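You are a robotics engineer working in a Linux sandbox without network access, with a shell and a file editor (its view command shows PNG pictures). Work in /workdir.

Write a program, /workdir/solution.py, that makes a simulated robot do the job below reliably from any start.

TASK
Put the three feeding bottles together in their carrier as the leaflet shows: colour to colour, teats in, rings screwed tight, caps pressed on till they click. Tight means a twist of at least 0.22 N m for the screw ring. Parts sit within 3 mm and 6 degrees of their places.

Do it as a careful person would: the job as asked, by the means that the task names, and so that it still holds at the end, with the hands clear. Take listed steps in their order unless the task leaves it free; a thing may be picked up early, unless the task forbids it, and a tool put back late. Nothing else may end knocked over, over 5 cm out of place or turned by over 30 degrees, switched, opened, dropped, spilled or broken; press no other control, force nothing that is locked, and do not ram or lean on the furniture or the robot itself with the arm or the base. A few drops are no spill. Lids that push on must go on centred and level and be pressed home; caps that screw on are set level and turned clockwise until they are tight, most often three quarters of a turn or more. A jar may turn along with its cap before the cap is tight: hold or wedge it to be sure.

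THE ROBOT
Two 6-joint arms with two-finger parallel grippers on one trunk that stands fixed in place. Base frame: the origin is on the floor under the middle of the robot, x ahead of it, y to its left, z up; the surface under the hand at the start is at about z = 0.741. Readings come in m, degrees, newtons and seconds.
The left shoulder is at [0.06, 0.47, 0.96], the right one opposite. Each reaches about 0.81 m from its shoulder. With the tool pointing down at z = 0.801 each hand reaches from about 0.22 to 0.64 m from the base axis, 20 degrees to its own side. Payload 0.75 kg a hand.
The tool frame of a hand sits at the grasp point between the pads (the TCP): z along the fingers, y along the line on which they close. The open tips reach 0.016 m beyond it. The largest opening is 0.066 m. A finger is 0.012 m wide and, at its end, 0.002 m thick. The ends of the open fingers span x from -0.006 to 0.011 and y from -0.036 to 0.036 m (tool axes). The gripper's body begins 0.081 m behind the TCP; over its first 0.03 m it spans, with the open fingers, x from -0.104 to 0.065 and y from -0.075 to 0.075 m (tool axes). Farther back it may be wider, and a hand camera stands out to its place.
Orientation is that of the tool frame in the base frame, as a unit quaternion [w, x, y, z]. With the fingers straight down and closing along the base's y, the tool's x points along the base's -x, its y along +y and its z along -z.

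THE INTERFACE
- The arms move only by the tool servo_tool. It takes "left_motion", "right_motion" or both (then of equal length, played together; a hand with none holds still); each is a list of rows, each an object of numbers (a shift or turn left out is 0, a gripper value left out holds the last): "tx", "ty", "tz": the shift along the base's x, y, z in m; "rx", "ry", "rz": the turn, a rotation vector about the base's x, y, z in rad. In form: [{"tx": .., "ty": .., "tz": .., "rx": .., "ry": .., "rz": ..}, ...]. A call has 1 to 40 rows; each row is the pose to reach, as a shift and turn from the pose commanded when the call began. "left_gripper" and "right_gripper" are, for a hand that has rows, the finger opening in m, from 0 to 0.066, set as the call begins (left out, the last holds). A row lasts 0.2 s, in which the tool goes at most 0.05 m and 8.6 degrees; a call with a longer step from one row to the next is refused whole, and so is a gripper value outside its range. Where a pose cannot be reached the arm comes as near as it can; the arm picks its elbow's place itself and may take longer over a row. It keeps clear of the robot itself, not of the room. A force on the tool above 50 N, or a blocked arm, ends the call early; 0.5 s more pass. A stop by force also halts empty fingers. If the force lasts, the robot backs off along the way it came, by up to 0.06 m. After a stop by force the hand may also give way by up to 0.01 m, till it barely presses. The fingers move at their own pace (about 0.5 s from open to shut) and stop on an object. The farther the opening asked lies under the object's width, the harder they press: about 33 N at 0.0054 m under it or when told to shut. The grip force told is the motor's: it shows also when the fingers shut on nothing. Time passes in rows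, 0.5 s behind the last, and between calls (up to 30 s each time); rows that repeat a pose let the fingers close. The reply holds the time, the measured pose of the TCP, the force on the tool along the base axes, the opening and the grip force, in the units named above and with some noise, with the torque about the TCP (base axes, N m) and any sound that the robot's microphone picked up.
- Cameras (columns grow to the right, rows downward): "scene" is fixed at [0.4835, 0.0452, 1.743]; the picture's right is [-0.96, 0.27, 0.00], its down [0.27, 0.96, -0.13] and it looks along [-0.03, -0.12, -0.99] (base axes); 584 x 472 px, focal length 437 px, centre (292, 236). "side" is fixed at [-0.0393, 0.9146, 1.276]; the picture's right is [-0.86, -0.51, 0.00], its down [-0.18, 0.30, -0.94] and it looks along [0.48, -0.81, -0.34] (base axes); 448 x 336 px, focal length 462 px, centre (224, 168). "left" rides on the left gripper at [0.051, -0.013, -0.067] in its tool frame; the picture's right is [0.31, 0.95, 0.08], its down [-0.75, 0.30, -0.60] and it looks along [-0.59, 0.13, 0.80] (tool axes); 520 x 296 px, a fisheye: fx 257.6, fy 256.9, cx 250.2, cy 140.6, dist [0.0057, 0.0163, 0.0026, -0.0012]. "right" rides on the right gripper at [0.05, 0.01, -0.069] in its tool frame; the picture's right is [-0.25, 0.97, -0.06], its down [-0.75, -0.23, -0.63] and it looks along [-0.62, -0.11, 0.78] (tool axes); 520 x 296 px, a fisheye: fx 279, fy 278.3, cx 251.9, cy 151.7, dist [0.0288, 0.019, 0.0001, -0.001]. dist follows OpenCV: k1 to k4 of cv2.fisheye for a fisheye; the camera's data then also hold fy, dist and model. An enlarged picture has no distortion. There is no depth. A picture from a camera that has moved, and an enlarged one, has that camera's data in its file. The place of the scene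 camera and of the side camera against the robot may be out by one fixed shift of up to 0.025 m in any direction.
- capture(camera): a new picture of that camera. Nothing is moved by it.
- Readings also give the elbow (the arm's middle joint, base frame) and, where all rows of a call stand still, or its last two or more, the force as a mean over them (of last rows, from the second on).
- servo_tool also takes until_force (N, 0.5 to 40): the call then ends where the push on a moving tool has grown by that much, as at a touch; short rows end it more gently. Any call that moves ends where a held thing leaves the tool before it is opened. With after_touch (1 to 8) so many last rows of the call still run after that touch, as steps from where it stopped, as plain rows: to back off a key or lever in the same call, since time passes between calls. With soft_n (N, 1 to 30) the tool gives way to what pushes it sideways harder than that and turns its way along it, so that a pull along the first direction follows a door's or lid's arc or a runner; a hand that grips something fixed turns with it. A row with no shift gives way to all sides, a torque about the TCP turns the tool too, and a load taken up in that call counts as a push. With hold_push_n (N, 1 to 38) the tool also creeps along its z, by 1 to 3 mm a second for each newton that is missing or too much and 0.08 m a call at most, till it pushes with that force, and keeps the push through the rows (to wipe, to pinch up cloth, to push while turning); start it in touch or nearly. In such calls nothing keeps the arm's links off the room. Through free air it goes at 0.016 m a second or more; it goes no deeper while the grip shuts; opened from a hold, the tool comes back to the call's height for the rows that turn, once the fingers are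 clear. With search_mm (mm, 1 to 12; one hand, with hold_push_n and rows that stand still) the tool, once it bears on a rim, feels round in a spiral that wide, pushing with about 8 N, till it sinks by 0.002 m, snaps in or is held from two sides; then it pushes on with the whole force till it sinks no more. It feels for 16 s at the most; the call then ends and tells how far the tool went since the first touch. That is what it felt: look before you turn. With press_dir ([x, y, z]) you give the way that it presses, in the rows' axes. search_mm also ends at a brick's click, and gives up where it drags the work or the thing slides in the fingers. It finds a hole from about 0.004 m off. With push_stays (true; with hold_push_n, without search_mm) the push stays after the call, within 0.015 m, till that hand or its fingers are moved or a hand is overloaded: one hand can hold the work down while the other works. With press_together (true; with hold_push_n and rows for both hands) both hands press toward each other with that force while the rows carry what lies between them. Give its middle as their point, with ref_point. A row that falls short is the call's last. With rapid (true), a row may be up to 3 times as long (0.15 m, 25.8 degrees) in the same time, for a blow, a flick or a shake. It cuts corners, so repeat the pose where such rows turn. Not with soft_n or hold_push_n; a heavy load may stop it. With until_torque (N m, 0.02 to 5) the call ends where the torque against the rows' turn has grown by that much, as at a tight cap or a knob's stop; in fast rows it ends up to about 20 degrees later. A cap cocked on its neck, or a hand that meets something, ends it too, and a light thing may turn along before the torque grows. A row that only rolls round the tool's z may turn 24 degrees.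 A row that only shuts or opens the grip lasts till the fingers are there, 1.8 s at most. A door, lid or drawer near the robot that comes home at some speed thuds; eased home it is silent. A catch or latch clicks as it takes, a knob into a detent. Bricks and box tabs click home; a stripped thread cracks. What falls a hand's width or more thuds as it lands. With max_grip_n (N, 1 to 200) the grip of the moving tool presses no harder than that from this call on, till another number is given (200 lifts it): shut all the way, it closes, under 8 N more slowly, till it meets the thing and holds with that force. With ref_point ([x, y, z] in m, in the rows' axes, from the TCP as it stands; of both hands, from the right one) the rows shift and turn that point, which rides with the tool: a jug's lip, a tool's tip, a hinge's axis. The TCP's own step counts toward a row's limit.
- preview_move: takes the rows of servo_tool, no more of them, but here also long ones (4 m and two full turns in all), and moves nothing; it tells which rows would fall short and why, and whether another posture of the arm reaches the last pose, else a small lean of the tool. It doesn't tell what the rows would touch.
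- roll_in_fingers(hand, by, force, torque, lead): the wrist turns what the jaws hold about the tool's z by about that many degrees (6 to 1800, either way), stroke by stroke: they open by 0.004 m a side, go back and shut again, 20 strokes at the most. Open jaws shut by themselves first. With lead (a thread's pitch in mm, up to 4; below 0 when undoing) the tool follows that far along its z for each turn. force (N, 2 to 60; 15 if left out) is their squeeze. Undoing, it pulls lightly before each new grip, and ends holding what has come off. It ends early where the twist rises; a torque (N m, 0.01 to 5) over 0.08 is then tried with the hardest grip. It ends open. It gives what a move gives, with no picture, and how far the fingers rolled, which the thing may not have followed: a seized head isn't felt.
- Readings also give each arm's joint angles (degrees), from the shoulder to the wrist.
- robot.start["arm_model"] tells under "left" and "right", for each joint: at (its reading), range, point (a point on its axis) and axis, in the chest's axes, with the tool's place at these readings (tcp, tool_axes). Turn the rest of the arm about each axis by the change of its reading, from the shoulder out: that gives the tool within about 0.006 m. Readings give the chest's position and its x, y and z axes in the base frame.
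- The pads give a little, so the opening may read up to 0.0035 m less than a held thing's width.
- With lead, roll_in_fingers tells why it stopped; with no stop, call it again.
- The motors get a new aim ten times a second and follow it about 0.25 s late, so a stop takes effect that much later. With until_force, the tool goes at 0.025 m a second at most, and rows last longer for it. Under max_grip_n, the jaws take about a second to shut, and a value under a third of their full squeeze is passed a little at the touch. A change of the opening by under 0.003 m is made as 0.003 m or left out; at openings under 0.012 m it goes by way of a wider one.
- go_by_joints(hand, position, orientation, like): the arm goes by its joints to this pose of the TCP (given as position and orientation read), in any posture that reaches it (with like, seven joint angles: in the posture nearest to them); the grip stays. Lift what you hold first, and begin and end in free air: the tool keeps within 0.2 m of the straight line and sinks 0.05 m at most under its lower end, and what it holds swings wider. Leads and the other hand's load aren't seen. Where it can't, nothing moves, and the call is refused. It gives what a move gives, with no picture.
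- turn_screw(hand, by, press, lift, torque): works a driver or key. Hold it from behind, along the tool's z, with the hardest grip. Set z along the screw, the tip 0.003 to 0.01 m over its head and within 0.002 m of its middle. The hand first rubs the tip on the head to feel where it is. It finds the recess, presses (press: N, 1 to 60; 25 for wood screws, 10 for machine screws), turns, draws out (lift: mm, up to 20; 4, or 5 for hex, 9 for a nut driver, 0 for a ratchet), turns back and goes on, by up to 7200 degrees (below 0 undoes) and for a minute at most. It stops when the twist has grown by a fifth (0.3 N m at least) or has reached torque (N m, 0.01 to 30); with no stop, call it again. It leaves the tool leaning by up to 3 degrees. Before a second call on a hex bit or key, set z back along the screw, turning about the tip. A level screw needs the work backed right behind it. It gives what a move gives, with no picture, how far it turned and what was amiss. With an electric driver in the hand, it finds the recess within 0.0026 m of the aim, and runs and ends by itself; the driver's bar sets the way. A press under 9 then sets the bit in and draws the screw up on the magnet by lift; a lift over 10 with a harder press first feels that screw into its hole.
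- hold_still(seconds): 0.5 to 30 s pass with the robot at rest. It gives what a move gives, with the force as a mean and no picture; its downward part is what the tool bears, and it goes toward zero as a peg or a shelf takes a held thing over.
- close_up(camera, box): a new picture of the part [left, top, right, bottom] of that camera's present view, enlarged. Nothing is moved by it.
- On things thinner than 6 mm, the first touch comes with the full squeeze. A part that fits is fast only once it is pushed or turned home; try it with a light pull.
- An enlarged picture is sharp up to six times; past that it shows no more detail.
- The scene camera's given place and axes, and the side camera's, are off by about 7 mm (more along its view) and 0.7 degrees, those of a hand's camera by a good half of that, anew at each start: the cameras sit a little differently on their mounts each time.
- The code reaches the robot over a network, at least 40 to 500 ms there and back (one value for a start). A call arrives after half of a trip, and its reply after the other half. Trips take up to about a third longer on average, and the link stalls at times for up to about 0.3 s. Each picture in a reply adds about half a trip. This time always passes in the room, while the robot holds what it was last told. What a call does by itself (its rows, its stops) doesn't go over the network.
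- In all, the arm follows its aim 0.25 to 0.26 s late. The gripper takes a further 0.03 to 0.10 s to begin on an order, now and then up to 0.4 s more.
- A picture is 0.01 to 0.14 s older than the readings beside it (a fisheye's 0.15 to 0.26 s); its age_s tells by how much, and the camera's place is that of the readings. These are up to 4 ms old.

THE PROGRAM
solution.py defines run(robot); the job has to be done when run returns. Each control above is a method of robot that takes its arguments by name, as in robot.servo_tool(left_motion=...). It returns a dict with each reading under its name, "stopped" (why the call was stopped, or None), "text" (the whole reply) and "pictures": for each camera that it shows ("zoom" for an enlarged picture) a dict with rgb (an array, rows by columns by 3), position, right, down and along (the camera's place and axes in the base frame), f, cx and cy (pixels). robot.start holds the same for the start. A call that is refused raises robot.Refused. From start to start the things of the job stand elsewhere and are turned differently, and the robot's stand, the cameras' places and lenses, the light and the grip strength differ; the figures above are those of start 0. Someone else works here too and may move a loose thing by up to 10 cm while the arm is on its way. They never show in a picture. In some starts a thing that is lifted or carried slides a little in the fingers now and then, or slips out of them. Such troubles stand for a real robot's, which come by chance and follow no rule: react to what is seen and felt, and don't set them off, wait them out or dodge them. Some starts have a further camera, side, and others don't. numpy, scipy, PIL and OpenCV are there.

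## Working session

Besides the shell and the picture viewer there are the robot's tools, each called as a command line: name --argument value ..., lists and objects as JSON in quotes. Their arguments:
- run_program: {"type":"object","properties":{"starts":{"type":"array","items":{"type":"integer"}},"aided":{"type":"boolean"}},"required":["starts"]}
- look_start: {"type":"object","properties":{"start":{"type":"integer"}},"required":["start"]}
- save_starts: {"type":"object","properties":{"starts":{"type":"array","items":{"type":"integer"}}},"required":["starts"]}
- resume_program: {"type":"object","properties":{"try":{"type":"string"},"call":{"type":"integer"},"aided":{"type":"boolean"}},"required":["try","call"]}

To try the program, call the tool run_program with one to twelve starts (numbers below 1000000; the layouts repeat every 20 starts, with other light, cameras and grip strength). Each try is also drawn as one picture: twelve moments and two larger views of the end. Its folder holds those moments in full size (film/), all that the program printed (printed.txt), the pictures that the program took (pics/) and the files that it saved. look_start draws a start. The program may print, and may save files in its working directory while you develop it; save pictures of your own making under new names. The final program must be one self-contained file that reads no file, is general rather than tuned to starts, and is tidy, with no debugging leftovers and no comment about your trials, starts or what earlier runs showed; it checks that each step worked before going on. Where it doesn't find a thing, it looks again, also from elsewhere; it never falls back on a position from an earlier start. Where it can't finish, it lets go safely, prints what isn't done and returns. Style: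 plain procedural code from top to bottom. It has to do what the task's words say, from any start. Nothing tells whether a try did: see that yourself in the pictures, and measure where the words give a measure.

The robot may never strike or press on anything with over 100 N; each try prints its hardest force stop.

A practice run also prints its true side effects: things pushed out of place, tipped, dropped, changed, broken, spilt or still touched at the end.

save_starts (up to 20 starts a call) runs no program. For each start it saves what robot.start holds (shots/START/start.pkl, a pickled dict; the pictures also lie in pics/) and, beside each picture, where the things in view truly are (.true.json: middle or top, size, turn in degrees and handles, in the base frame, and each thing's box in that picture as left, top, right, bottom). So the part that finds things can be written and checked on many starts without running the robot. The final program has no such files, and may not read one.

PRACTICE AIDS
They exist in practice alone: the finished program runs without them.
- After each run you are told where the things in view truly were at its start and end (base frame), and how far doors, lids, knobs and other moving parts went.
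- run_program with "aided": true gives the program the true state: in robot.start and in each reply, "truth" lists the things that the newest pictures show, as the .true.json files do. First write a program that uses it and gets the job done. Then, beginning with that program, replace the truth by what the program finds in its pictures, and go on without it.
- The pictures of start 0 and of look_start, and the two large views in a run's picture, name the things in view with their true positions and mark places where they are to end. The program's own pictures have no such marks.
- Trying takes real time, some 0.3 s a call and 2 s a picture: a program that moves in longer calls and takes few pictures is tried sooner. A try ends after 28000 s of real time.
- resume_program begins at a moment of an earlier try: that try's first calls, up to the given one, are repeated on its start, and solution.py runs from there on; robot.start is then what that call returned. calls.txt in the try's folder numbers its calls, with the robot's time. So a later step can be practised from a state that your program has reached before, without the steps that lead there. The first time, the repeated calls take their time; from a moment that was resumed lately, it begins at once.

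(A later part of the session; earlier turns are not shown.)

```bash
cd /workdir && wc -l src/*.py && cat mk.sh && cat src/p1*.py src/p2*.py
```

```text
  268 src/p1_base.py
  188 src/p2_shapes.py
  147 src/p3_fit.py
  155 src/p4_survey.py
   87 src/p5_calib.py
  237 src/p6_plan.py
  133 src/p7_find.py
  308 src/p8_hands.py
   88 src/p9_job.py
 1611 total
#!/bin/bash
# usage: mk.sh "dict(...)"  -> debug build ; mk.sh final
cd /workdir
if [ "$1" = final ]; then cat src/p*.py | grep -v '#D$' > solution.py
else (cat src/p*.py; echo; echo "OPT=dict($1)"; cat dev/log.py) > solution.py; fi
python3 -m py_compile solution.py && (python3 -m pyflakes solution.py 2>/dev/null | head); wc -l solution.py
"""Puts three feeding bottles together in their carrier: bottles, teats, screw rings, caps.

Poses are 4 x 4 matrices in the table's frame: the base's axes, with heights counted from the table top.
Where the arms and cameras truly stand in that frame is measured from the pictures.
"""

from itertools import permutations, product
from types import SimpleNamespace as Record

import cv2
import numpy as np
from numpy.linalg import inv, norm
from scipy.spatial.transform import Rotation

X, Y, Z = np.eye(3)
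MM = 0.001
DEG = np.pi / 180
ROUGH_BASE = -0.741 * Z

# The joints: how far each trails its command, how well the force reading tells that, and its sag per m of reach.
JOINTS = [0, 1, 3, 4, 5, 6]
JOINT_LAG = np.array([0.14, 0.78, 0.38, 0.13, 0.18, 0.19]) * DEG
JOINT_LAG_DOUBT = np.array([0.4, 0.35, 0.25, 0.2, 0.2, 0.5]) * DEG
JOINT_REVERSAL = np.array([0.04, 0.12, 0.1, 0.1, 0.1, 0.1]) * DEG
JOINT_SAG = np.array([0.0, -2.4, -0.7, 0.0, 0.0, 0.0]) * DEG
FREE_STIFFNESS = np.array([80.0, 90.0, 90.0, 40.0, 40.0, 15.0])
LOADED_STIFFNESS = np.array([300.0, 330.0, 550.0, 100.0, 100.0, 15.0])

# Where the fingertips bear on a thing, in the tool's frame.
PAD = np.array([3, 0, 13]) * MM


class Setback(Exception):
    """A step didn't work; its text tells what was seen or felt."""


# ---------------------------------------------------------------- poses

def shift(offset):
    """The pose (or poses) that shifts by the offset."""
    offset = np.asarray(offset, float)
    pose = np.tile(np.eye(4), offset.shape[:-1] + (1, 1))
    pose[..., :3, 3] = offset
    return pose


def turn(axis, angle=1.0):
    """The pose (or poses) that turns by the rotation vector axis * angle."""
    vector = np.asarray(angle, float)[..., None] * axis
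    pose = shift(np.zeros(vector.shape))
    pose[..., :3, :3] = Rotation.from_rotvec(vector.reshape(-1, 3)).as_matrix().reshape(vector.shape + (3,))
    return pose


def twist(six):
    return shift(six[..., :3]) @ turn(six[..., 3:])


def untwist(pose):
    return np.concatenate([pose[..., :3, 3], Rotation.from_matrix(pose[..., :3, :3]).as_rotvec()], -1)


def apply(pose, points):
    """Points (n x 3) as moved by a pose, or by each of several poses."""
    return points @ np.swapaxes(pose[..., :3, :3], -1, -2) + pose[..., None, :3, 3]


def raised(pose, height):
    return shift(height * Z) @ pose


def lean(pose):
    """The angle between a pose's z axis and the vertical."""
    return np.arccos(np.clip(pose[..., 2, 2], -1, 1))


def bearing(vector):
    return np.arctan2(vector[..., 1], vector[..., 0])


def on_the_table(pose):
    return shift(pose[:3, 3] * [1, 1, 0]) @ turn(Z, bearing(pose[:3, 0]))


def dot(first, second):
    return np.einsum("...i,...i", first, second)


def unit(vectors):
    return vectors / norm(vectors, axis=-1, keepdims=True)


def grid(*values):
    """Every combination of the values, as one flat array for each argument."""
    return [axis.ravel() for axis in np.meshgrid(*values, indexing="ij")]


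# ---------------------------------------------------------------- arms

def read_pose(reading, side):
    pose = shift(reading[side + "_position"])
    pose[:3, :3] = Rotation.from_quat(np.roll(reading[side + "_orientation"], -1)).as_matrix()
    return pose


def told_camera_pose(picture):
    pose = shift(picture["position"])
    axes = np.column_stack([picture["right"], picture["down"], picture["along"]])
    pose[:3, :3] = Rotation.from_matrix(axes).as_matrix()
    return pose


def make_arm(start, side):
    """An arm's measures. Its errors are: six joint offsets, the base's shift, the camera's shift and turn."""
    model = start["arm_model"][side]
    _, shoulder, elbow, _, wrist, _ = np.array(model["point"])[JOINTS]
    upper = elbow - shoulder
    outward = turn(Z, bearing(wrist - shoulder))[:3, 0]
    return Record(
        side=side, shoulder=shoulder + start["chest position"],
        upper=norm(upper), fore=norm(wrist - elbow), hand=norm(model["tcp"] - wrist),
        crook=np.arctan2(upper @ outward, upper[2]) - model["at"][1] * DEG,
        limits=np.array(model["range"])[JOINTS] * DEG,
        mount=inv(read_pose(start, side)) @ told_camera_pose(start["pictures"][side]),
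        errors=None, mounted=False, lagging=np.zeros(6), lead=np.zeros(6), held=None, hold=None)


def forward(arm, joints):
    q = np.moveaxis(joints, -1, 0)
    return (shift(arm.shoulder) @ turn(Z, q[0]) @ turn(Y, q[1] + arm.crook) @ shift(arm.upper * Z)
            @ turn(Y, q[2] - arm.crook) @ shift(arm.fore * Z)
            @ turn(Z, q[3]) @ turn(Y, q[4]) @ turn(Z, q[5]) @ shift(arm.hand * Z))


def backward(arm, pose):
    wrist = pose[..., :3, 3] - arm.hand * pose[..., :3, 2] - arm.shoulder
    cosine = ((wrist ** 2).sum(-1) - arm.upper ** 2 - arm.fore ** 2) / (2 * arm.upper * arm.fore)
    bend = np.arccos(np.clip(cosine, -1, np.cos(6 * DEG)))
    pitch = (np.arctan2(norm(wrist[..., :2], axis=-1), wrist[..., 2])
             - np.arctan2(arm.fore * np.sin(bend), arm.upper + arm.fore * np.cos(bend)))
    rest = inv(turn(Z, bearing(wrist)) @ turn(Y, pitch + bend)) @ pose
    return np.stack([bearing(wrist), pitch - arm.crook, bend + arm.crook, bearing(rest[..., :3, 2]),
                     lean(rest), np.arctan2(rest[..., 2, 1], -rest[..., 2, 0])], -1)


def true_pose(arm, joints):
    """Where the tool truly is at these joint readings."""
    return shift(ROUGH_BASE + arm.errors[6:9]) @ forward(arm, joints + arm.errors[:6])


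def joints_for(arm, pose):
    """The joint readings at which the tool truly has this pose."""
    return backward(arm, shift(-ROUGH_BASE - arm.errors[6:9]) @ pose) - arm.errors[:6]


def joints_now(job, arm):
    return backward(arm, read_pose(job.reading, arm.side))


def tool_now(job, arm):
    return true_pose(arm, joints_now(job, arm))


def gap_now(job, arm):
    return job.reading[arm.side + "_finger_gap"]


def strain(arm, pose):
    """How awkward a tool pose is: 0 when easy, 1 with the arm nearly straight, infinite out of reach."""
    joints = joints_for(arm, pose)
    bend = joints[..., 2] - arm.crook
    within = ((joints > arm.limits[:, 0] + 3 * DEG) & (joints < arm.limits[:, 1] - 3 * DEG)).all(-1)
    usable = within & (bend > 22 * DEG) & (bend < 152 * DEG) & (joints[..., 4] > 15 * DEG)
    return np.where(usable, np.clip((62 * DEG - bend) / (40 * DEG), 0, 1) ** 2, np.inf)


# ---------------------------------------------------------------- moving

def servo(job, arm, steps, gap=None, **options):
    """One servo_tool call; each step is a shift and a rotation vector from the commanded pose."""
    names = ("tx", "ty", "tz", "rx", "ry", "rz")
    options[arm.side + "_motion"] = [dict(zip(names, map(float, step))) for step in steps]
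    if gap is not None:
        options[arm.side + "_gripper"] = float(gap)
    job.reading = job.robot.servo_tool(**options)
    job.sounds += job.reading.get("heard") or ""
    if arm.held:
        pose = tool_now(job, arm) @ arm.hold
        arm.held.pose = on_the_table(pose) if arm.held is job.carrier else pose
    return job.reading


def lead_under(arm, joints, point, wrench):
    """How far the joints' command is ahead of them when they bear a force and torque at a point of the tool."""
    poses = forward(arm, joints + 1e-5 * np.eye(7, 6)) @ shift(point)
    lead = -(steps_from(poses[6], poses[:6]) / 1e-5) @ wrench / FREE_STIFFNESS
    free = np.clip(lead, -1.5 * JOINT_LAG, 1.5 * JOINT_LAG)
    return free + (lead - free) * FREE_STIFFNESS / LOADED_STIFFNESS


def command_lead(job, arm, joints):
    """How far the joints' command is ahead of them now, from their last movement and the motors' torque."""
    force = job.reading.get(arm.side + "_mean force", job.reading[arm.side + "_wrist_force"])
    felt = lead_under(arm, joints, -arm.hand * Z, np.concatenate([force, job.reading[arm.side + "_torque"]]))
    return np.clip(arm.lead, felt - JOINT_LAG_DOUBT, felt + JOINT_LAG_DOUBT)


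def steps_from(origin, poses):
    """Shifts and rotation vectors, in base axes, that lead from one pose to others."""
    steps = untwist(poses @ inv(origin))
    steps[..., :3] = poses[..., :3, 3] - origin[..., :3, 3]
    return steps


def path_through(arm, corners, pace):
    """Tool poses along straight lines through the corners, one a row, easing in and out."""
    corners = np.array(corners)
    joints = joints_for(arm, corners)
    legs = steps_from(corners[:-1], corners[1:])
    swing = np.maximum(norm(legs[:, 3:], axis=1), abs(np.diff(joints[:, 5])))
    marks = np.cumsum(np.r_[0, np.maximum(norm(legs[:, :3], axis=1), 0.28 * swing) + 1e-6])
    way = [marks[-1]]
    while way[0] > 0:
        way.insert(0, way[0] - min(pace, 1 * MM + 1.2 * (marks[-1] - way[0]), 8 * MM + 0.5 * way[0]))
    between = np.column_stack([np.interp(way[1:], marks, column) for column in np.c_[joints, corners[:, :3, 3]].T])
    path = true_pose(arm, between[:, :6])
    path[:, :3, 3] = between[:, 6:]
    return path


def move(job, arm, goals, pace=0.04, push=0.0, **options):
    """Takes the tool through the goals, leading each joint by its lag. False if the move was stopped."""
    joints = joints_now(job, arm)
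    commands = [joints + command_lead(job, arm, joints)]
    pushing = lead_under(arm, joints, PAD, np.r_[push * Z, 0, 0, 0])
    for target in joints_for(arm, path_through(arm, [true_pose(arm, joints), *goals], pace)):
        arm.lagging = np.clip(arm.lagging + (target - joints) / JOINT_REVERSAL, -1, 1)
        joints = target
        arm.lead = np.where(abs(pushing) > JOINT_LAG, pushing, arm.lagging * JOINT_LAG)
        command = target + arm.lead
        step = steps_from(forward(arm, commands[-1]), forward(arm, command))
        rows = int(max(norm(step[:3]) / 0.047, norm(step[3:]) / (8.3 * DEG))) + 1
        commands.extend(np.linspace(commands[-1], command, rows + 1)[1:])
    commands = np.array(commands + commands[-1:])
    wrists = (forward(arm, commands) @ shift(-arm.hand * Z))[:, :2, 3] - arm.shoulder[:2]
    poses = forward(arm, commands + np.outer(norm(wrists, axis=1), JOINT_SAG))
    for first in range(0, len(poses) - 1, 40):
        if servo(job, arm, steps_from(poses[first], poses[first + 1:first + 41]), **options)["stopped"]:
            arm.lagging = arm.lead = np.zeros(6)
            return False
    return True


def go(job, arm, goals, pace=0.04, **options):
    """A move that has to run to its end."""
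    if not move(job, arm, goals, pace, **options):
        raise Setback(f"the {arm.side} arm was stopped: {job.reading['stopped']}")


def relax(job, arm):
    """Takes the strain out of an arm that is in touch with something, so that it won't spring when it lets go."""
    joints = joints_now(job, arm)
    servo(job, arm, [steps_from(forward(arm, joints + command_lead(job, arm, joints)), forward(arm, joints))])
    arm.lagging = arm.lead = np.zeros(6)


def set_gap(job, arm, gap, force=200):
    servo(job, arm, np.zeros((1, 6)), gap, max_grip_n=force)


# ---------------------------------------------------------------- shapes

COLOURS = ("pink", "blue", "green")
LIGHT = X
TINTS = {"pink": np.array([0, 1.0, -0.09]), "blue": np.array([0, -0.14, -0.99]),
         "green": np.array([0, -0.74, 0.67]), "yellow": np.array([0, 0.14, 0.99]), "white": np.zeros(3)}
POCKET_PITCH = 78.1


def loop(height, half, corner=None, stretch=0.0):
    """Points round a level circle, or round a square (stretched along x) with round corners; given in mm."""
    corner = half if corner is None else corner
    outward = turn(Z, np.arange(3.75, 360, 7.5) * DEG)[:, :3, 0]
    return (np.sign(outward) * [half - corner + stretch, half - corner, 0] + corner * outward + height * Z) * MM


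def make_shape(profile, contrast, marks=(), stretch=0.0, cut_off=False):
    """A body from its loops, bottom to top. A contrast tells how much lighter and how much more of its own
    colour the inside of an edge is; a mark is a further loop that shows, with its contrast and any other tint."""
    here = np.array([loop(*row, stretch=stretch) for row in profile])
    there = np.roll(here, -1, 1)
    walls = np.cross(there[1:] - here[:-1], here[1:] - there[:-1])
    lid = np.broadcast_to(Z, here[:1].shape)
    faces = np.concatenate([-lid, walls, walls[-1:] if cut_off else lid])
    starts, ends, lefts, rights = (np.concatenate(pair).reshape(-1, 3) for pair in (
        (here, here[:-1]), (there, here[1:]), (faces[1:], np.roll(walls, 1, 1)), (faces[:-1], walls)))
    heights, halves, corners = np.array([(row[0], row[1], row[-1]) for row in profile]).T * MM
    dense = np.vstack([*np.linspace(starts, ends, 30), *(mark[0] for mark in marks)])
    skin = dense[np.unique(np.round(dense / (6 * MM)), axis=0, return_index=True)[1]]
    return Record(heights=heights, halves=halves, corners=corners, stretch=stretch * MM, height=heights[-1],
                  radius=norm(starts[:, :2], axis=1).max(), angular=(corners < halves).any(),
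                  skin=skin, starts=starts, ends=ends, lefts=lefts, rights=rights, contrast=contrast, marks=marks)


SHAPES = {
    "carrier": make_shape(
        [(0, 42.3, 14.6), (34.7, 42.3, 14.6), (36, 41, 13.3)], (0.5, 0), stretch=77.4,
        marks=[(loop(36, half, 0.565 * half) + (place - 1) * POCKET_PITCH * MM * X, (0, 0), sign * TINTS[colour])
               for place, colour in enumerate(COLOURS) for half, sign in ((33.8, 1.8), (28.7, -1.8))]),
    "bottle": make_shape(
        [(0, 23.4, 12.5), (3, 26, 14), (70.6, 26, 14), (76, 24.7, 15), (81, 21.9, 19), (84, 20), (97, 20)], (0.5, 0.5),
        marks=[(loop(97, 20), (1, 0), 0), (loop(97, 16.9), (-1, 0), 0),
               (loop(30, 26, 14), (0, 1.5), 0), (loop(40, 26, 14), (0, -1.5), 0)]),
    "teat": make_shape(
        [(0, 14.2), (6.6, 15.2), (6.7, 19.9), (8.6, 19.9), (8.7, 15.9), (13, 15.9), (19, 14.3), (24, 10.6), (27, 5.7),
         (34, 5.7), (37, 6), (40.5, 4.5), (42, 2)], (0.5, 0.8)),
    "ring": make_shape(
        [(0, 25.6), (14, 25.6), (15, 24.4), (15.1, 21.8), (20, 21.8), (21, 20.5)], (0.1, 1),
        marks=[(loop(21, 16.2), (-1, 0), 0)]),
    "cap": make_shape(
        [(0, 24.7), (19, 24.4), (24, 23), (30.5, 20.4), (35, 14.1), (37.3, 7), (38, 2)], (0.5, 0.5)),
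    "finger": make_shape([(0, 1, 0.2), (97, 17.6, 0.2)], (-1, 0), stretch=2),
    "fingertip": make_shape([(0, 1, 0.05), (35, 7, 0.05)], (-1, 0), stretch=2, cut_off=True),
}


def make_thing(kind, colour, pose, pocket=None):
    """A part belongs in or over the pocket of some colour, and is aboard once it has been let go there."""
    return Record(identity=object(), kind=kind, colour=colour, shape=SHAPES[kind], pose=pose,
                  pocket=pocket, home=None, aboard=False, turned=0.0, twists=[0.0], done=False)


def set_poses(things, poses):
    for thing, pose in zip(things, poses):
        thing.pose = pose


def point_of(job, thing, height):
    """The point of a thing's axis at this height of its shape."""
    return thing.pose[:3, 3] + job.size * height * thing.pose[:3, 2]


def middle_of(job, thing):
    return point_of(job, thing, thing.shape.height / 2)


def distance_to_thing(job, thing, points):
    """About how far points are outside a thing; below zero inside it."""
    shape = thing.shape
    x, y, z = np.moveaxis(apply(inv(thing.pose), points), -1, 0) / job.size
    corner = np.interp(z, shape.heights, shape.corners)
    flat = np.interp(z, shape.heights, shape.halves) - corner
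    sideways = np.hypot(np.maximum(abs(x) - flat - shape.stretch, 0), np.maximum(abs(y) - flat, 0)) - corner
    return job.size * np.maximum(sideways, np.maximum(-z, z - shape.height))


def fingers(job, tool, gap, kind="finger"):
    """A hand's two fingers as things; their poses skew the shape into a finger's wedge."""
    wedges = [[[1.615, 0, -0.076, 3.4 * MM], [0, -1, 0.2685 * side, (gap / 2 + MM) * side],
               [0, 0, -1, 15.6 * MM], [0, 0, 0, 1]] for side in (1, -1)]
    return [make_thing(kind, "white", tool @ wedge / [job.size, job.size, job.size, 1]) for wedge in wedges]


# ---------------------------------------------------------------- pictures

def make_view(job, picture, arm=None):
    rgb = picture["rgb"].astype(np.float32) / 255
    view = Record(
        rgb=rgb, lab=cv2.cvtColor(rgb, cv2.COLOR_RGB2Lab), extent=np.array(rgb.shape[1::-1]),
        focus=np.array([picture["f"], picture.get("fy", picture["f"])]),
        centre=np.array([picture["cx"], picture["cy"]]) - 0.5, bend=picture.get("dist"),
        told=told_camera_pose(picture), arm=arm, slack=np.zeros(6), sightings=[])
    if arm:
        view.joints, view.gap = joints_now(job, arm), gap_now(job, arm)
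    view.pose = camera_pose(job, view)
    return view


def camera_in_tool(arm):
    return twist(arm.errors[9:]) @ arm.mount


def camera_pose(job, view):
    if view.arm:
        return true_pose(view.arm, view.joints) @ camera_in_tool(view.arm) @ twist(view.slack)
    return shift(ROUGH_BASE + job.scene_errors[:3] + view.told[:3, 3]) @ turn(job.scene_errors[3:]) \
        @ shift(-view.told[:3, 3]) @ view.told


def hand_view(job, arm):
    arm.last_view = make_view(job, job.robot.capture(camera=arm.side)["pictures"][arm.side], arm)
    return arm.last_view


def pixels(view, points, pose=np.eye(4)):
    """Where points, moved by the pose or by each of several poses, lie in the picture."""
    local = apply(inv(view.pose) @ pose, points)
    if view.bend is None:
        gain = 1 / local[..., 2]
    else:
        aside = np.hypot(local[..., 0], local[..., 1]) + 1e-12
        angle = np.arctan2(aside, local[..., 2])
        gain = angle * np.polyval([*view.bend[::-1], 1], np.minimum(angle ** 2, 2.5)) / aside
    return view.centre + view.focus * gain[..., None] * local[..., :2]


def in_picture(view, spots):
    return ((spots > 3) & (spots < view.extent - 4)).all(-1)


def sample(image, spots):
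    """An image's values at rows of pixel positions."""
    return cv2.remap(image, spots.astype(np.float32), None, cv2.INTER_LINEAR, borderMode=cv2.BORDER_REPLICATE)


def unblocked(job, points, rays, things):
    """Which of the rays from the points pass all the things."""
    free = np.ones(len(points), bool)
    for thing in things:
        reach = job.size * np.hypot(thing.shape.radius, thing.shape.height / 2) + 2 * MM
        towards = middle_of(job, thing) - points
        along = dot(towards, rays)
        near = free & (along + reach > 2 * MM) & (dot(towards, towards) - along ** 2 < reach ** 2)
        if near.any():
            way = np.geomspace(np.maximum(along[near] - reach, 1.5 * MM), along[near] + reach, 24)
            distances = distance_to_thing(job, thing, points[near] + way[..., None] * rays[near])
            free[near] = distances.min(0) > (1 * MM if thing.kind == "finger" else -0.7 * MM)
    return free


def outline(job, view, thing, things, count=100):
    """Evenly spread points of the edges that a thing shows, with the direction to their inside in the picture."""
    shape = thing.shape
    towards = (inv(thing.pose) @ view.pose)[:3, 3] / job.size - shape.starts
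    left, right = (towards * shape.lefts).sum(1) > 0, (towards * shape.rights).sum(1) > 0
    pieces = [(shape.starts[left > right], shape.ends[left > right], shape.contrast, 0),
              (shape.ends[right > left], shape.starts[right > left], shape.contrast, 0)]
    pieces += [(points, np.roll(points, -1, 0), contrast, tint) for points, contrast, tint in shape.marks]
    starts, ends, contrasts = np.concatenate([
        np.broadcast_arrays(first, second, light * LIGHT + own * TINTS[thing.colour] + tint)
        for first, second, (light, own), tint in pieces], 1)
    spans = pixels(view, job.size * ends, thing.pose) - pixels(view, job.size * starts, thing.pose)
    lengths = norm(spans, axis=1) + 1e-9
    places = np.interp((np.arange(count) + 0.5) / count, np.r_[0, np.cumsum(lengths)] / lengths.sum(),
                       np.arange(len(lengths) + 1))
    edge = places.astype(int)
    points = starts[edge] + (places - edge)[:, None] * (ends - starts)[edge]
    marked = edge >= (left != right).sum()
    placed = apply(thing.pose, job.size * points)
    rays = unit(view.pose[:3, 3] - placed)
    distinct = marked | unblocked(job, placed, -rays, [thing])
    seen = distinct & in_picture(view, pixels(view, placed))
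    seen[seen] = unblocked(job, placed[seen], rays[seen], things)
    inward = spans[:, ::-1] * [1, -1] / lengths[:, None]
    return Record(thing=thing, points=points[seen], inward=inward[edge[seen]], contrasts=contrasts[edge[seen]],
                  marked=marked[seen], share=seen.sum() / max(distinct.sum(), 1), spacing=lengths.sum() / count)
```

```bash
cd /workdir && cat src/p3*.py src/p4*.py
```

```text
# ---------------------------------------------------------------- fitting shapes to pictures

# Shares of an outline that lie on the picture's edges.
FAIR_SUPPORT, SURE_SUPPORT, GOOD_SUPPORT = 0.35, 0.5, 0.6


def edge_strength(steps, contrasts):
    """How much colour steps across an edge look like the contrast expected there."""
    return np.maximum(dot(steps, contrasts.astype(np.float32)) + 0.55 * np.sqrt(dot(steps, steps)), 0)


def slopes_of(view, width):
    """The picture's colour steps to the right and downward, blurred to this width."""
    blurred = cv2.GaussianBlur(view.lab, (0, 0), width)
    return [cv2.Sobel(blurred, -1, *order, scale=0.3 * width) for order in ((1, 0), (0, 1))]


def likeness(job, view, line, poses, slopes):
    """For each pose, the sum over an outline's points of how clear an edge (0 to 1) runs along there."""
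    spots = pixels(view, job.size * line.points, poses)
    rightward, downward = (sample(slope, spots) for slope in slopes)
    right, down = line.inward.T[..., None].astype(np.float32)
    across, along = rightward * right + downward * down, rightward * down - downward * right
    strength = edge_strength(across, line.contrasts)
    clarity = strength / (strength + 12) * dot(across, across) / (dot(across, across) + 4 * dot(along, along) + 1e-6)
    return np.where(in_picture(view, spots), clarity, 0.2).sum(-1)


def find_edges(job, view, line, reach):
    """Notes the picture's edge next to each point of an outline, how clear it is, and how many points lie on one."""
    spots = pixels(view, job.size * line.points, line.thing.pose)
    offsets = np.arange(-reach - 1.5, reach + 1.6, 0.5)
    across = spots[:, None] + offsets[:, None] * line.inward[:, None]
    along = line.inward[:, None, ::-1] * [1, -1]
    colours = np.array([sample(view.lab, across + aside * along) for aside in (-1.5, 0, 1.5)])
    steps = (colours[:, :, 4:] + colours[:, :, 3:-1] - colours[:, :, 1:-3] - colours[:, :, :-4]).mean(0) / 3
    strength = edge_strength(steps, line.contrasts[:, None])
    before, here, after, offsets = strength[:, :-2], strength[:, 1:-1], strength[:, 2:], offsets[3:-3]
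    askew = norm(colours[2] - colours[0], axis=-1)[:, 3:-3] / 3 / (norm(steps, axis=-1)[:, 1:-1] + 1e-6)
    peaks = np.where((here > before) & (here >= after), here, 0)
    aligned = 1 / (1 + (np.minimum(askew, 9) / 0.4) ** 4)
    exact = offsets + (peaks > 0) * (before - after) / np.minimum(before + after - 2 * here, -1e-6) / 4
    best = np.arange(len(spots)), (peaks * aligned * np.exp(-(offsets / (0.7 * reach)) ** 2)).argmax(1)
    line.found = spots + exact[best][:, None] * line.inward
    line.clarity = aligned[best] * peaks[best] ** 2 / (peaks[best] ** 2 + 6)
    hits = line.clarity * np.exp(-(exact[best] / (2.5 * edge_doubt(view, line))) ** 2)
    line.support = np.prod([hits[part].mean() ** part.mean() for part in (line.marked, ~line.marked) if part.any()])


def edge_doubt(view, line):
    """By how many pixels a true edge may lie off the shape's outline."""
    return 0.45 + 0.25 * MM * view.focus[0] / norm(line.thing.pose[:3, 3] - view.pose[:3, 3])


def edge_flow(job, view, line, frame):
    """How far an outline's points move inward in the picture for each shift and turn of the thing in a frame."""
    nudged = frame @ twist(1e-5 * np.eye(7, 6)) @ inv(frame) @ line.thing.pose
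    spots = pixels(view, job.size * line.points, nudged)
    return ((spots[:6] - spots[6]) * line.inward).sum(-1).T / 1e-5


def edge_misses(job, view, line, leeway):
    """How far inward the found edges lie from an outline, and what weight each deserves."""
    misses = ((line.found - pixels(view, job.size * line.points, line.thing.pose)) * line.inward).sum(1)
    doubt = edge_doubt(view, line)
    weights = line.clarity / (1 + (misses / (leeway * doubt)) ** 2) ** 2
    return misses, weights * min(line.spacing, 5) / 25 / doubt ** 2


def outlines(job, view, things, count):
    hiding = things + [other for other in job.things if other not in things]
    if view.arm and things[0].kind != "fingertip":
        hiding += fingers(job, view.pose @ inv(camera_in_tool(view.arm)), view.gap)
    lines = [outline(job, view, thing, hiding, count * (1 + len(thing.shape.marks) // 3)) for thing in things]
    return [line for line in lines if line.share > 0.12]


def shows(job, view, thing):
    return any(line.share > 0.2 for line in outlines(job, view, [thing], 40))


def fit(job, view, things, frame, spread):
    """Moves the things together onto their edges in the picture and returns their outlines there.
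    The spread's columns are the likely shifts and turns in the frame."""
    starts = [inv(frame) @ thing.pose for thing in things]

    def put(amount):
        for thing, start in zip(things, starts):
            thing.pose = frame @ twist(spread @ amount) @ start

    lines = outlines(job, view, things, max(16, 48 // len(things)))
    if not lines:
        return []
    flow = np.vstack([edge_flow(job, view, line, frame) for line in lines]) @ spread
    stiffness = flow.T @ flow / len(flow)
    span, best = 1.5 * np.sqrt(np.trace(stiffness)), np.zeros((1, 6))
    while span > 2:
        scatter = np.linalg.cholesky(inv(np.eye(6) / 1.5 + stiffness / span ** 2))
        count = int(np.clip(40 * span, 200, 2000))
        tries = np.vstack([best, job.chance.choice(best, count) + job.chance.normal(size=(count, 6)) @ scatter.T])
        slopes = slopes_of(view, np.clip(span / 5, 1.2, 6))
        motions = frame @ twist(tries @ spread.T) @ inv(frame)
        scores = sum(likeness(job, view, line, motions @ line.thing.pose, slopes) for line in lines)
        best = tries[np.argsort(0.002 * (tries ** 2).sum(1) - scores / len(flow))[:8]]
        span = min(span / 2, 12)
    amount = best[0]
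    put(amount)
    for reach in (5, 3):
        lines = outlines(job, view, things, 80)
        for line in lines:
            find_edges(job, view, line, reach)
            line.flow = edge_flow(job, view, line, frame @ twist(spread @ amount)) @ spread
        for leeway in (1.5 * reach, reach, 0.7 * reach):
            matrix, pull = np.eye(6), -amount
            for line in lines:
                misses, weights = edge_misses(job, view, line, leeway)
                matrix += line.flow.T * weights @ line.flow
                pull += line.flow.T * weights @ misses
            amount = amount + np.linalg.solve(matrix, pull)
            put(amount)
    for line in lines:
        find_edges(job, view, line, 3)
    return lines


def support_of(lines):
    """The share of the outlines' points that lie on edges of the picture."""
    return sum(line.support * len(line.points) for line in lines) / max(sum(len(line.points) for line in lines), 15)


def refit(job, view, things, frame, *doubts):
    """Fits things together within ever wider doubts of their pose (mm and degrees, in the frame) until they fit well;
    a further fit has to be clearly better to count. Returns their support."""
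    starts = poses = [thing.pose for thing in things]
    support = 0.1
    for doubt in doubts:
        set_poses(things, starts)
        lines = fit(job, view, things, frame, np.diag(doubt * np.repeat([MM, DEG], 3)))
        note_fit(job, view, things, lines, frame, starts[0])  #D
        if support_of(lines) > support + 0.1:
            support, poses = support_of(lines), [thing.pose for thing in things]
        if support > GOOD_SUPPORT:
            break
    set_poses(things, poses)
    return support


# ---------------------------------------------------------------- the table as the scene camera sees it

CELL = 5 * MM
CELLS = np.stack(np.meshgrid(np.arange(0, 1, CELL), np.arange(-1, 1, CELL), [0], indexing="ij"), -1)[:, :, 0]
TRAY_FLOOR = 4 * MM
PLAIN = {"teat": "yellow", "carrier": "white"}
STANDING = {"carrier": turn(Z, np.arange(0, 360, 8) * DEG), "bottle": turn(Z, np.arange(0, 90, 30) * DEG),
            "teat": [np.eye(4)], "ring": [np.eye(4)], "cap": [np.eye(4)]}


def smoothed(mask, operation, diameter):
    disc = cv2.getStructuringElement(cv2.MORPH_ELLIPSE, (round(diameter / CELL) | 1,) * 2)
    return cv2.morphologyEx(mask.astype(np.uint8), operation, disc) > 0


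def at_cells(layer, points):
    rows, columns, _ = np.moveaxis(np.round((points - CELLS[0, 0]) / CELL).astype(int), -1, 0)
    return layer[rows.clip(0, layer.shape[0] - 1), columns.clip(0, layer.shape[1] - 1)]


def large_patches(mask, area):
    _, labels = cv2.connectedComponents(mask.astype(np.uint8))
    return mask & (np.bincount(labels.ravel())[labels] * CELL ** 2 > area)


def map_table(view):
    """Which cells of the table's plane show bare table, a tray, the leaflet, or the edges of something (busy;
    inner where that is well away from the table's border)."""
    spots = pixels(view, CELLS)
    rgb = sample(cv2.GaussianBlur(view.rgb, (0, 0), 1), spots) * in_picture(view, spots)[..., None] + 0.02
    rgb /= np.median(rgb[rgb.min(-1) >= np.percentile(rgb.min(-1), 98)], axis=0)
    coolness = np.log(rgb[..., 1] * rgb[..., 2] / rgb[..., 0] ** 2) * (rgb.max(-1) > 0.2)
    bare = smoothed(coolness > 0.35 * np.median(coolness[coolness > 0.2]), cv2.MORPH_OPEN, 0.01)
    bare = large_patches(bare, 0.01)
    corners = cv2.convexHull(cv2.findNonZero(large_patches(bare, 0.04).astype(np.uint8)))
    top = smoothed(cv2.fillConvexPoly(np.zeros(bare.shape, np.uint8), corners, 1), cv2.MORPH_DILATE, 0.12)
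    brown = large_patches(smoothed(top & (coolness < -0.4) & (rgb.min(-1) < 0.6), cv2.MORPH_OPEN, 0.01), 0.002)
    trays = np.zeros(bare.shape, np.uint8)
    for border in cv2.findContours(smoothed(brown, cv2.MORPH_CLOSE, 0.07).astype(np.uint8),
                                   cv2.RETR_EXTERNAL, cv2.CHAIN_APPROX_SIMPLE)[0]:
        cv2.fillConvexPoly(trays, np.round(cv2.boxPoints(cv2.minAreaRect(border))).astype(np.int32), 1)
    trays = trays > 0
    beyond = smoothed(~bare & ~trays, cv2.MORPH_OPEN, 0.13)
    edges = cv2.morphologyEx(rgb, cv2.MORPH_GRADIENT, np.ones((3, 3))).max(-1) > 0.1
    busy = smoothed(smoothed(edges & top, cv2.MORPH_CLOSE, 0.04), cv2.MORPH_OPEN, 0.04)
    inner = smoothed((busy | trays) & ~smoothed(beyond, cv2.MORPH_DILATE, 0.06), cv2.MORPH_OPEN, 0.05)
    busy = smoothed(busy, cv2.MORPH_DILATE, 0.03) & smoothed(~beyond, cv2.MORPH_DILATE, 0.12)
    return Record(bare=bare, trays=trays, busy=busy, inner=inner,
                  leaflet=large_patches(smoothed(beyond & (rgb.min(-1) > 0.55), cv2.MORPH_OPEN, 0.01), 0.01))


def floor_at(job, point):
    return TRAY_FLOOR * at_cells(job.table.trays, point)


def scene_views(job):
    """Maps the table, and gives three enlarged views that share among them its busy cells
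    and the surroundings of things that have gone missing."""
    job.overview = whole = make_view(job, job.robot.capture(camera="scene")["pictures"]["scene"])
    job.table = map_table(whole)
    around = np.zeros_like(job.table.busy)
    for thing in missing(job):
        if thing.pose is not None:
            around |= (norm(CELLS - thing.pose[:3, 3] * [1, 1, 0], axis=-1) < 0.16) & ~job.table.leaflet
    inner = CELLS[job.table.inner | around]
    if len(inner) < 30:
        raise Setback("the scene camera shows nothing on the table")
    views = []
    for cells in np.array_split(inner[np.argsort(inner @ np.linalg.eigh(np.cov(inner.T))[1][:, -1])], 3):
        spots = pixels(whole, cells, shift(0.06 * np.array([X, -X, Y, -Y]))).reshape(-1, 2)
        half = whole.extent * min((np.ptp(spots, axis=0) / whole.extent).max(), 1) / 2
        middle = np.clip((spots.min(0) + spots.max(0)) / 2, half, whole.extent - half)
        box = [int(side) for side in np.r_[middle - half, middle + half]]
        views.append(make_view(job, job.robot.close_up(camera="scene", box=box)["pictures"]["zoom"]))
    cells = CELLS[job.table.busy | around]
    margins = np.array([off_centre(view, cells) for view in views])
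    for view, margin in zip(views, margins):
        view.cells = cells[margin <= np.minimum(margins.min(0), 0.5)]
    return views


def off_centre(view, points):
    return abs(pixels(view, points) / view.extent - 0.5).max(-1)


def missing(job, kind=None):
    return [thing for thing in [job.carrier, *job.parts] if thing not in job.things and kind in (None, thing.kind)]


def likely_poses(job, view, thing, attitudes):
    """Scores a thing's outline, in each attitude, over the view's cells; gives the best pose of each patch."""
    eye = view.pose[:3, 3]
    slopes = slopes_of(view, np.clip(thing.shape.radius / 15, 2 * MM, 3.5 * MM) * view.focus[0] / eye[2])
    patches = np.floor(view.cells / max(0.045, thing.shape.radius)) @ [1, 1000, 0]
    probe = make_thing(thing.kind, PLAIN.get(thing.kind, "white"), None)
    for patch, attitude in product(np.unique(patches), attitudes):
        probe.pose = raised(attitude, -job.size * apply(attitude, thing.shape.skin)[:, 2].min())
        middle = middle_of(job, probe)
        cells = view.cells[patches == patch]
        places = cells + (eye - cells) * middle[2] / eye[2] - middle
        poses = shift(places + np.outer(floor_at(job, places + middle), Z)) @ probe.pose
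        probe.pose = poses[len(poses) // 2]
        line = outline(job, view, probe, [probe], 32 + 8 * len(thing.shape.marks))
        if line.share > 0.4:
            scores = likeness(job, view, line, poses, slopes) / len(line.points)
            yield Record(score=scores.max(), pose=poses[scores.argmax()], view=view)


def overlaps(job, thing, others):
    return sum(distance_to_thing(job, other, middle_of(job, thing)[None])[0] < 8 * MM for other in others)


def colour_match(job, view, thing, colour):
    """How much of this colour a thing shows."""
    points = job.size * thing.shape.skin * [0.85, 0.85, 1]
    return np.median(sample(view.lab, pixels(view, points, thing.pose)[None])[0], axis=0) @ TINTS[colour]


def try_guess(job, guess, probe, size_doubt):
    """Fits a guess. It may slide along the line of sight, which tells how much larger than thought the thing is."""
    eye = guess.view.pose[:3, 3]
    spread = np.diag([3 * MM, 3 * MM, 0, 0, 0, 10 * DEG])
    spread[:3, 2] = size_doubt * (eye - guess.pose[:3, 3])
    lines = fit(job, guess.view, [probe], shift(middle_of(job, probe)), spread)
    probe.view, probe.support = guess.view, sum(line.support * min(1, line.share / 0.6) for line in lines)
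    probe.larger = (eye[2] - guess.pose[2, 3]) / (eye[2] - probe.pose[2, 3])
    probe.pose = shift((probe.larger - 1) * (probe.pose[:3, 3] - eye)) @ probe.pose


def search(job, views, wanted, attitudes, size_doubt=0.012):
    """Looks all over the views for things of one kind, and adds those found to the job's things."""
    kind = wanted[0].kind
    guesses = [guess for view in views for guess in likely_poses(job, view, wanted[0], attitudes)]
    tried, found = [], []
    for guess in sorted(guesses, key=lambda guess: -guess.score):
        probe = make_thing(kind, PLAIN.get(kind, "white"), guess.pose)
        certain = [other for other in tried if other.support > SURE_SUPPORT + 0.2]
        if len(certain) == len(wanted) or len(tried) == 45:
            break
        if not overlaps(job, probe, job.things + certain) and overlaps(job, probe, tried) < 3:
            try_guess(job, guess, probe, size_doubt)
            tried.append(probe)
    for probe in sorted(tried, key=lambda probe: -probe.support):
        probe.ok = not overlaps(job, probe, found)  #D
        if len(found) < len(wanted) and probe.support > SURE_SUPPORT and not overlaps(job, probe, found):
            found.append(probe)
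    print('  ', kind, ' '.join('%.2f#%d' % (p.support, tried.index(p)) for p in found), 'next %.2f' % max([p.support for p in tried if p.ok and not any(p is f for f in found)] + [0]), end='')  #D
    order = max(permutations(wanted, len(found)), key=lambda order: sum(
        colour_match(job, probe.view, probe, thing.colour) for probe, thing in zip(found, order)))
    for probe, thing in zip(found, order):
        thing.pose = probe.pose
        job.things.append(thing)
    return found
```

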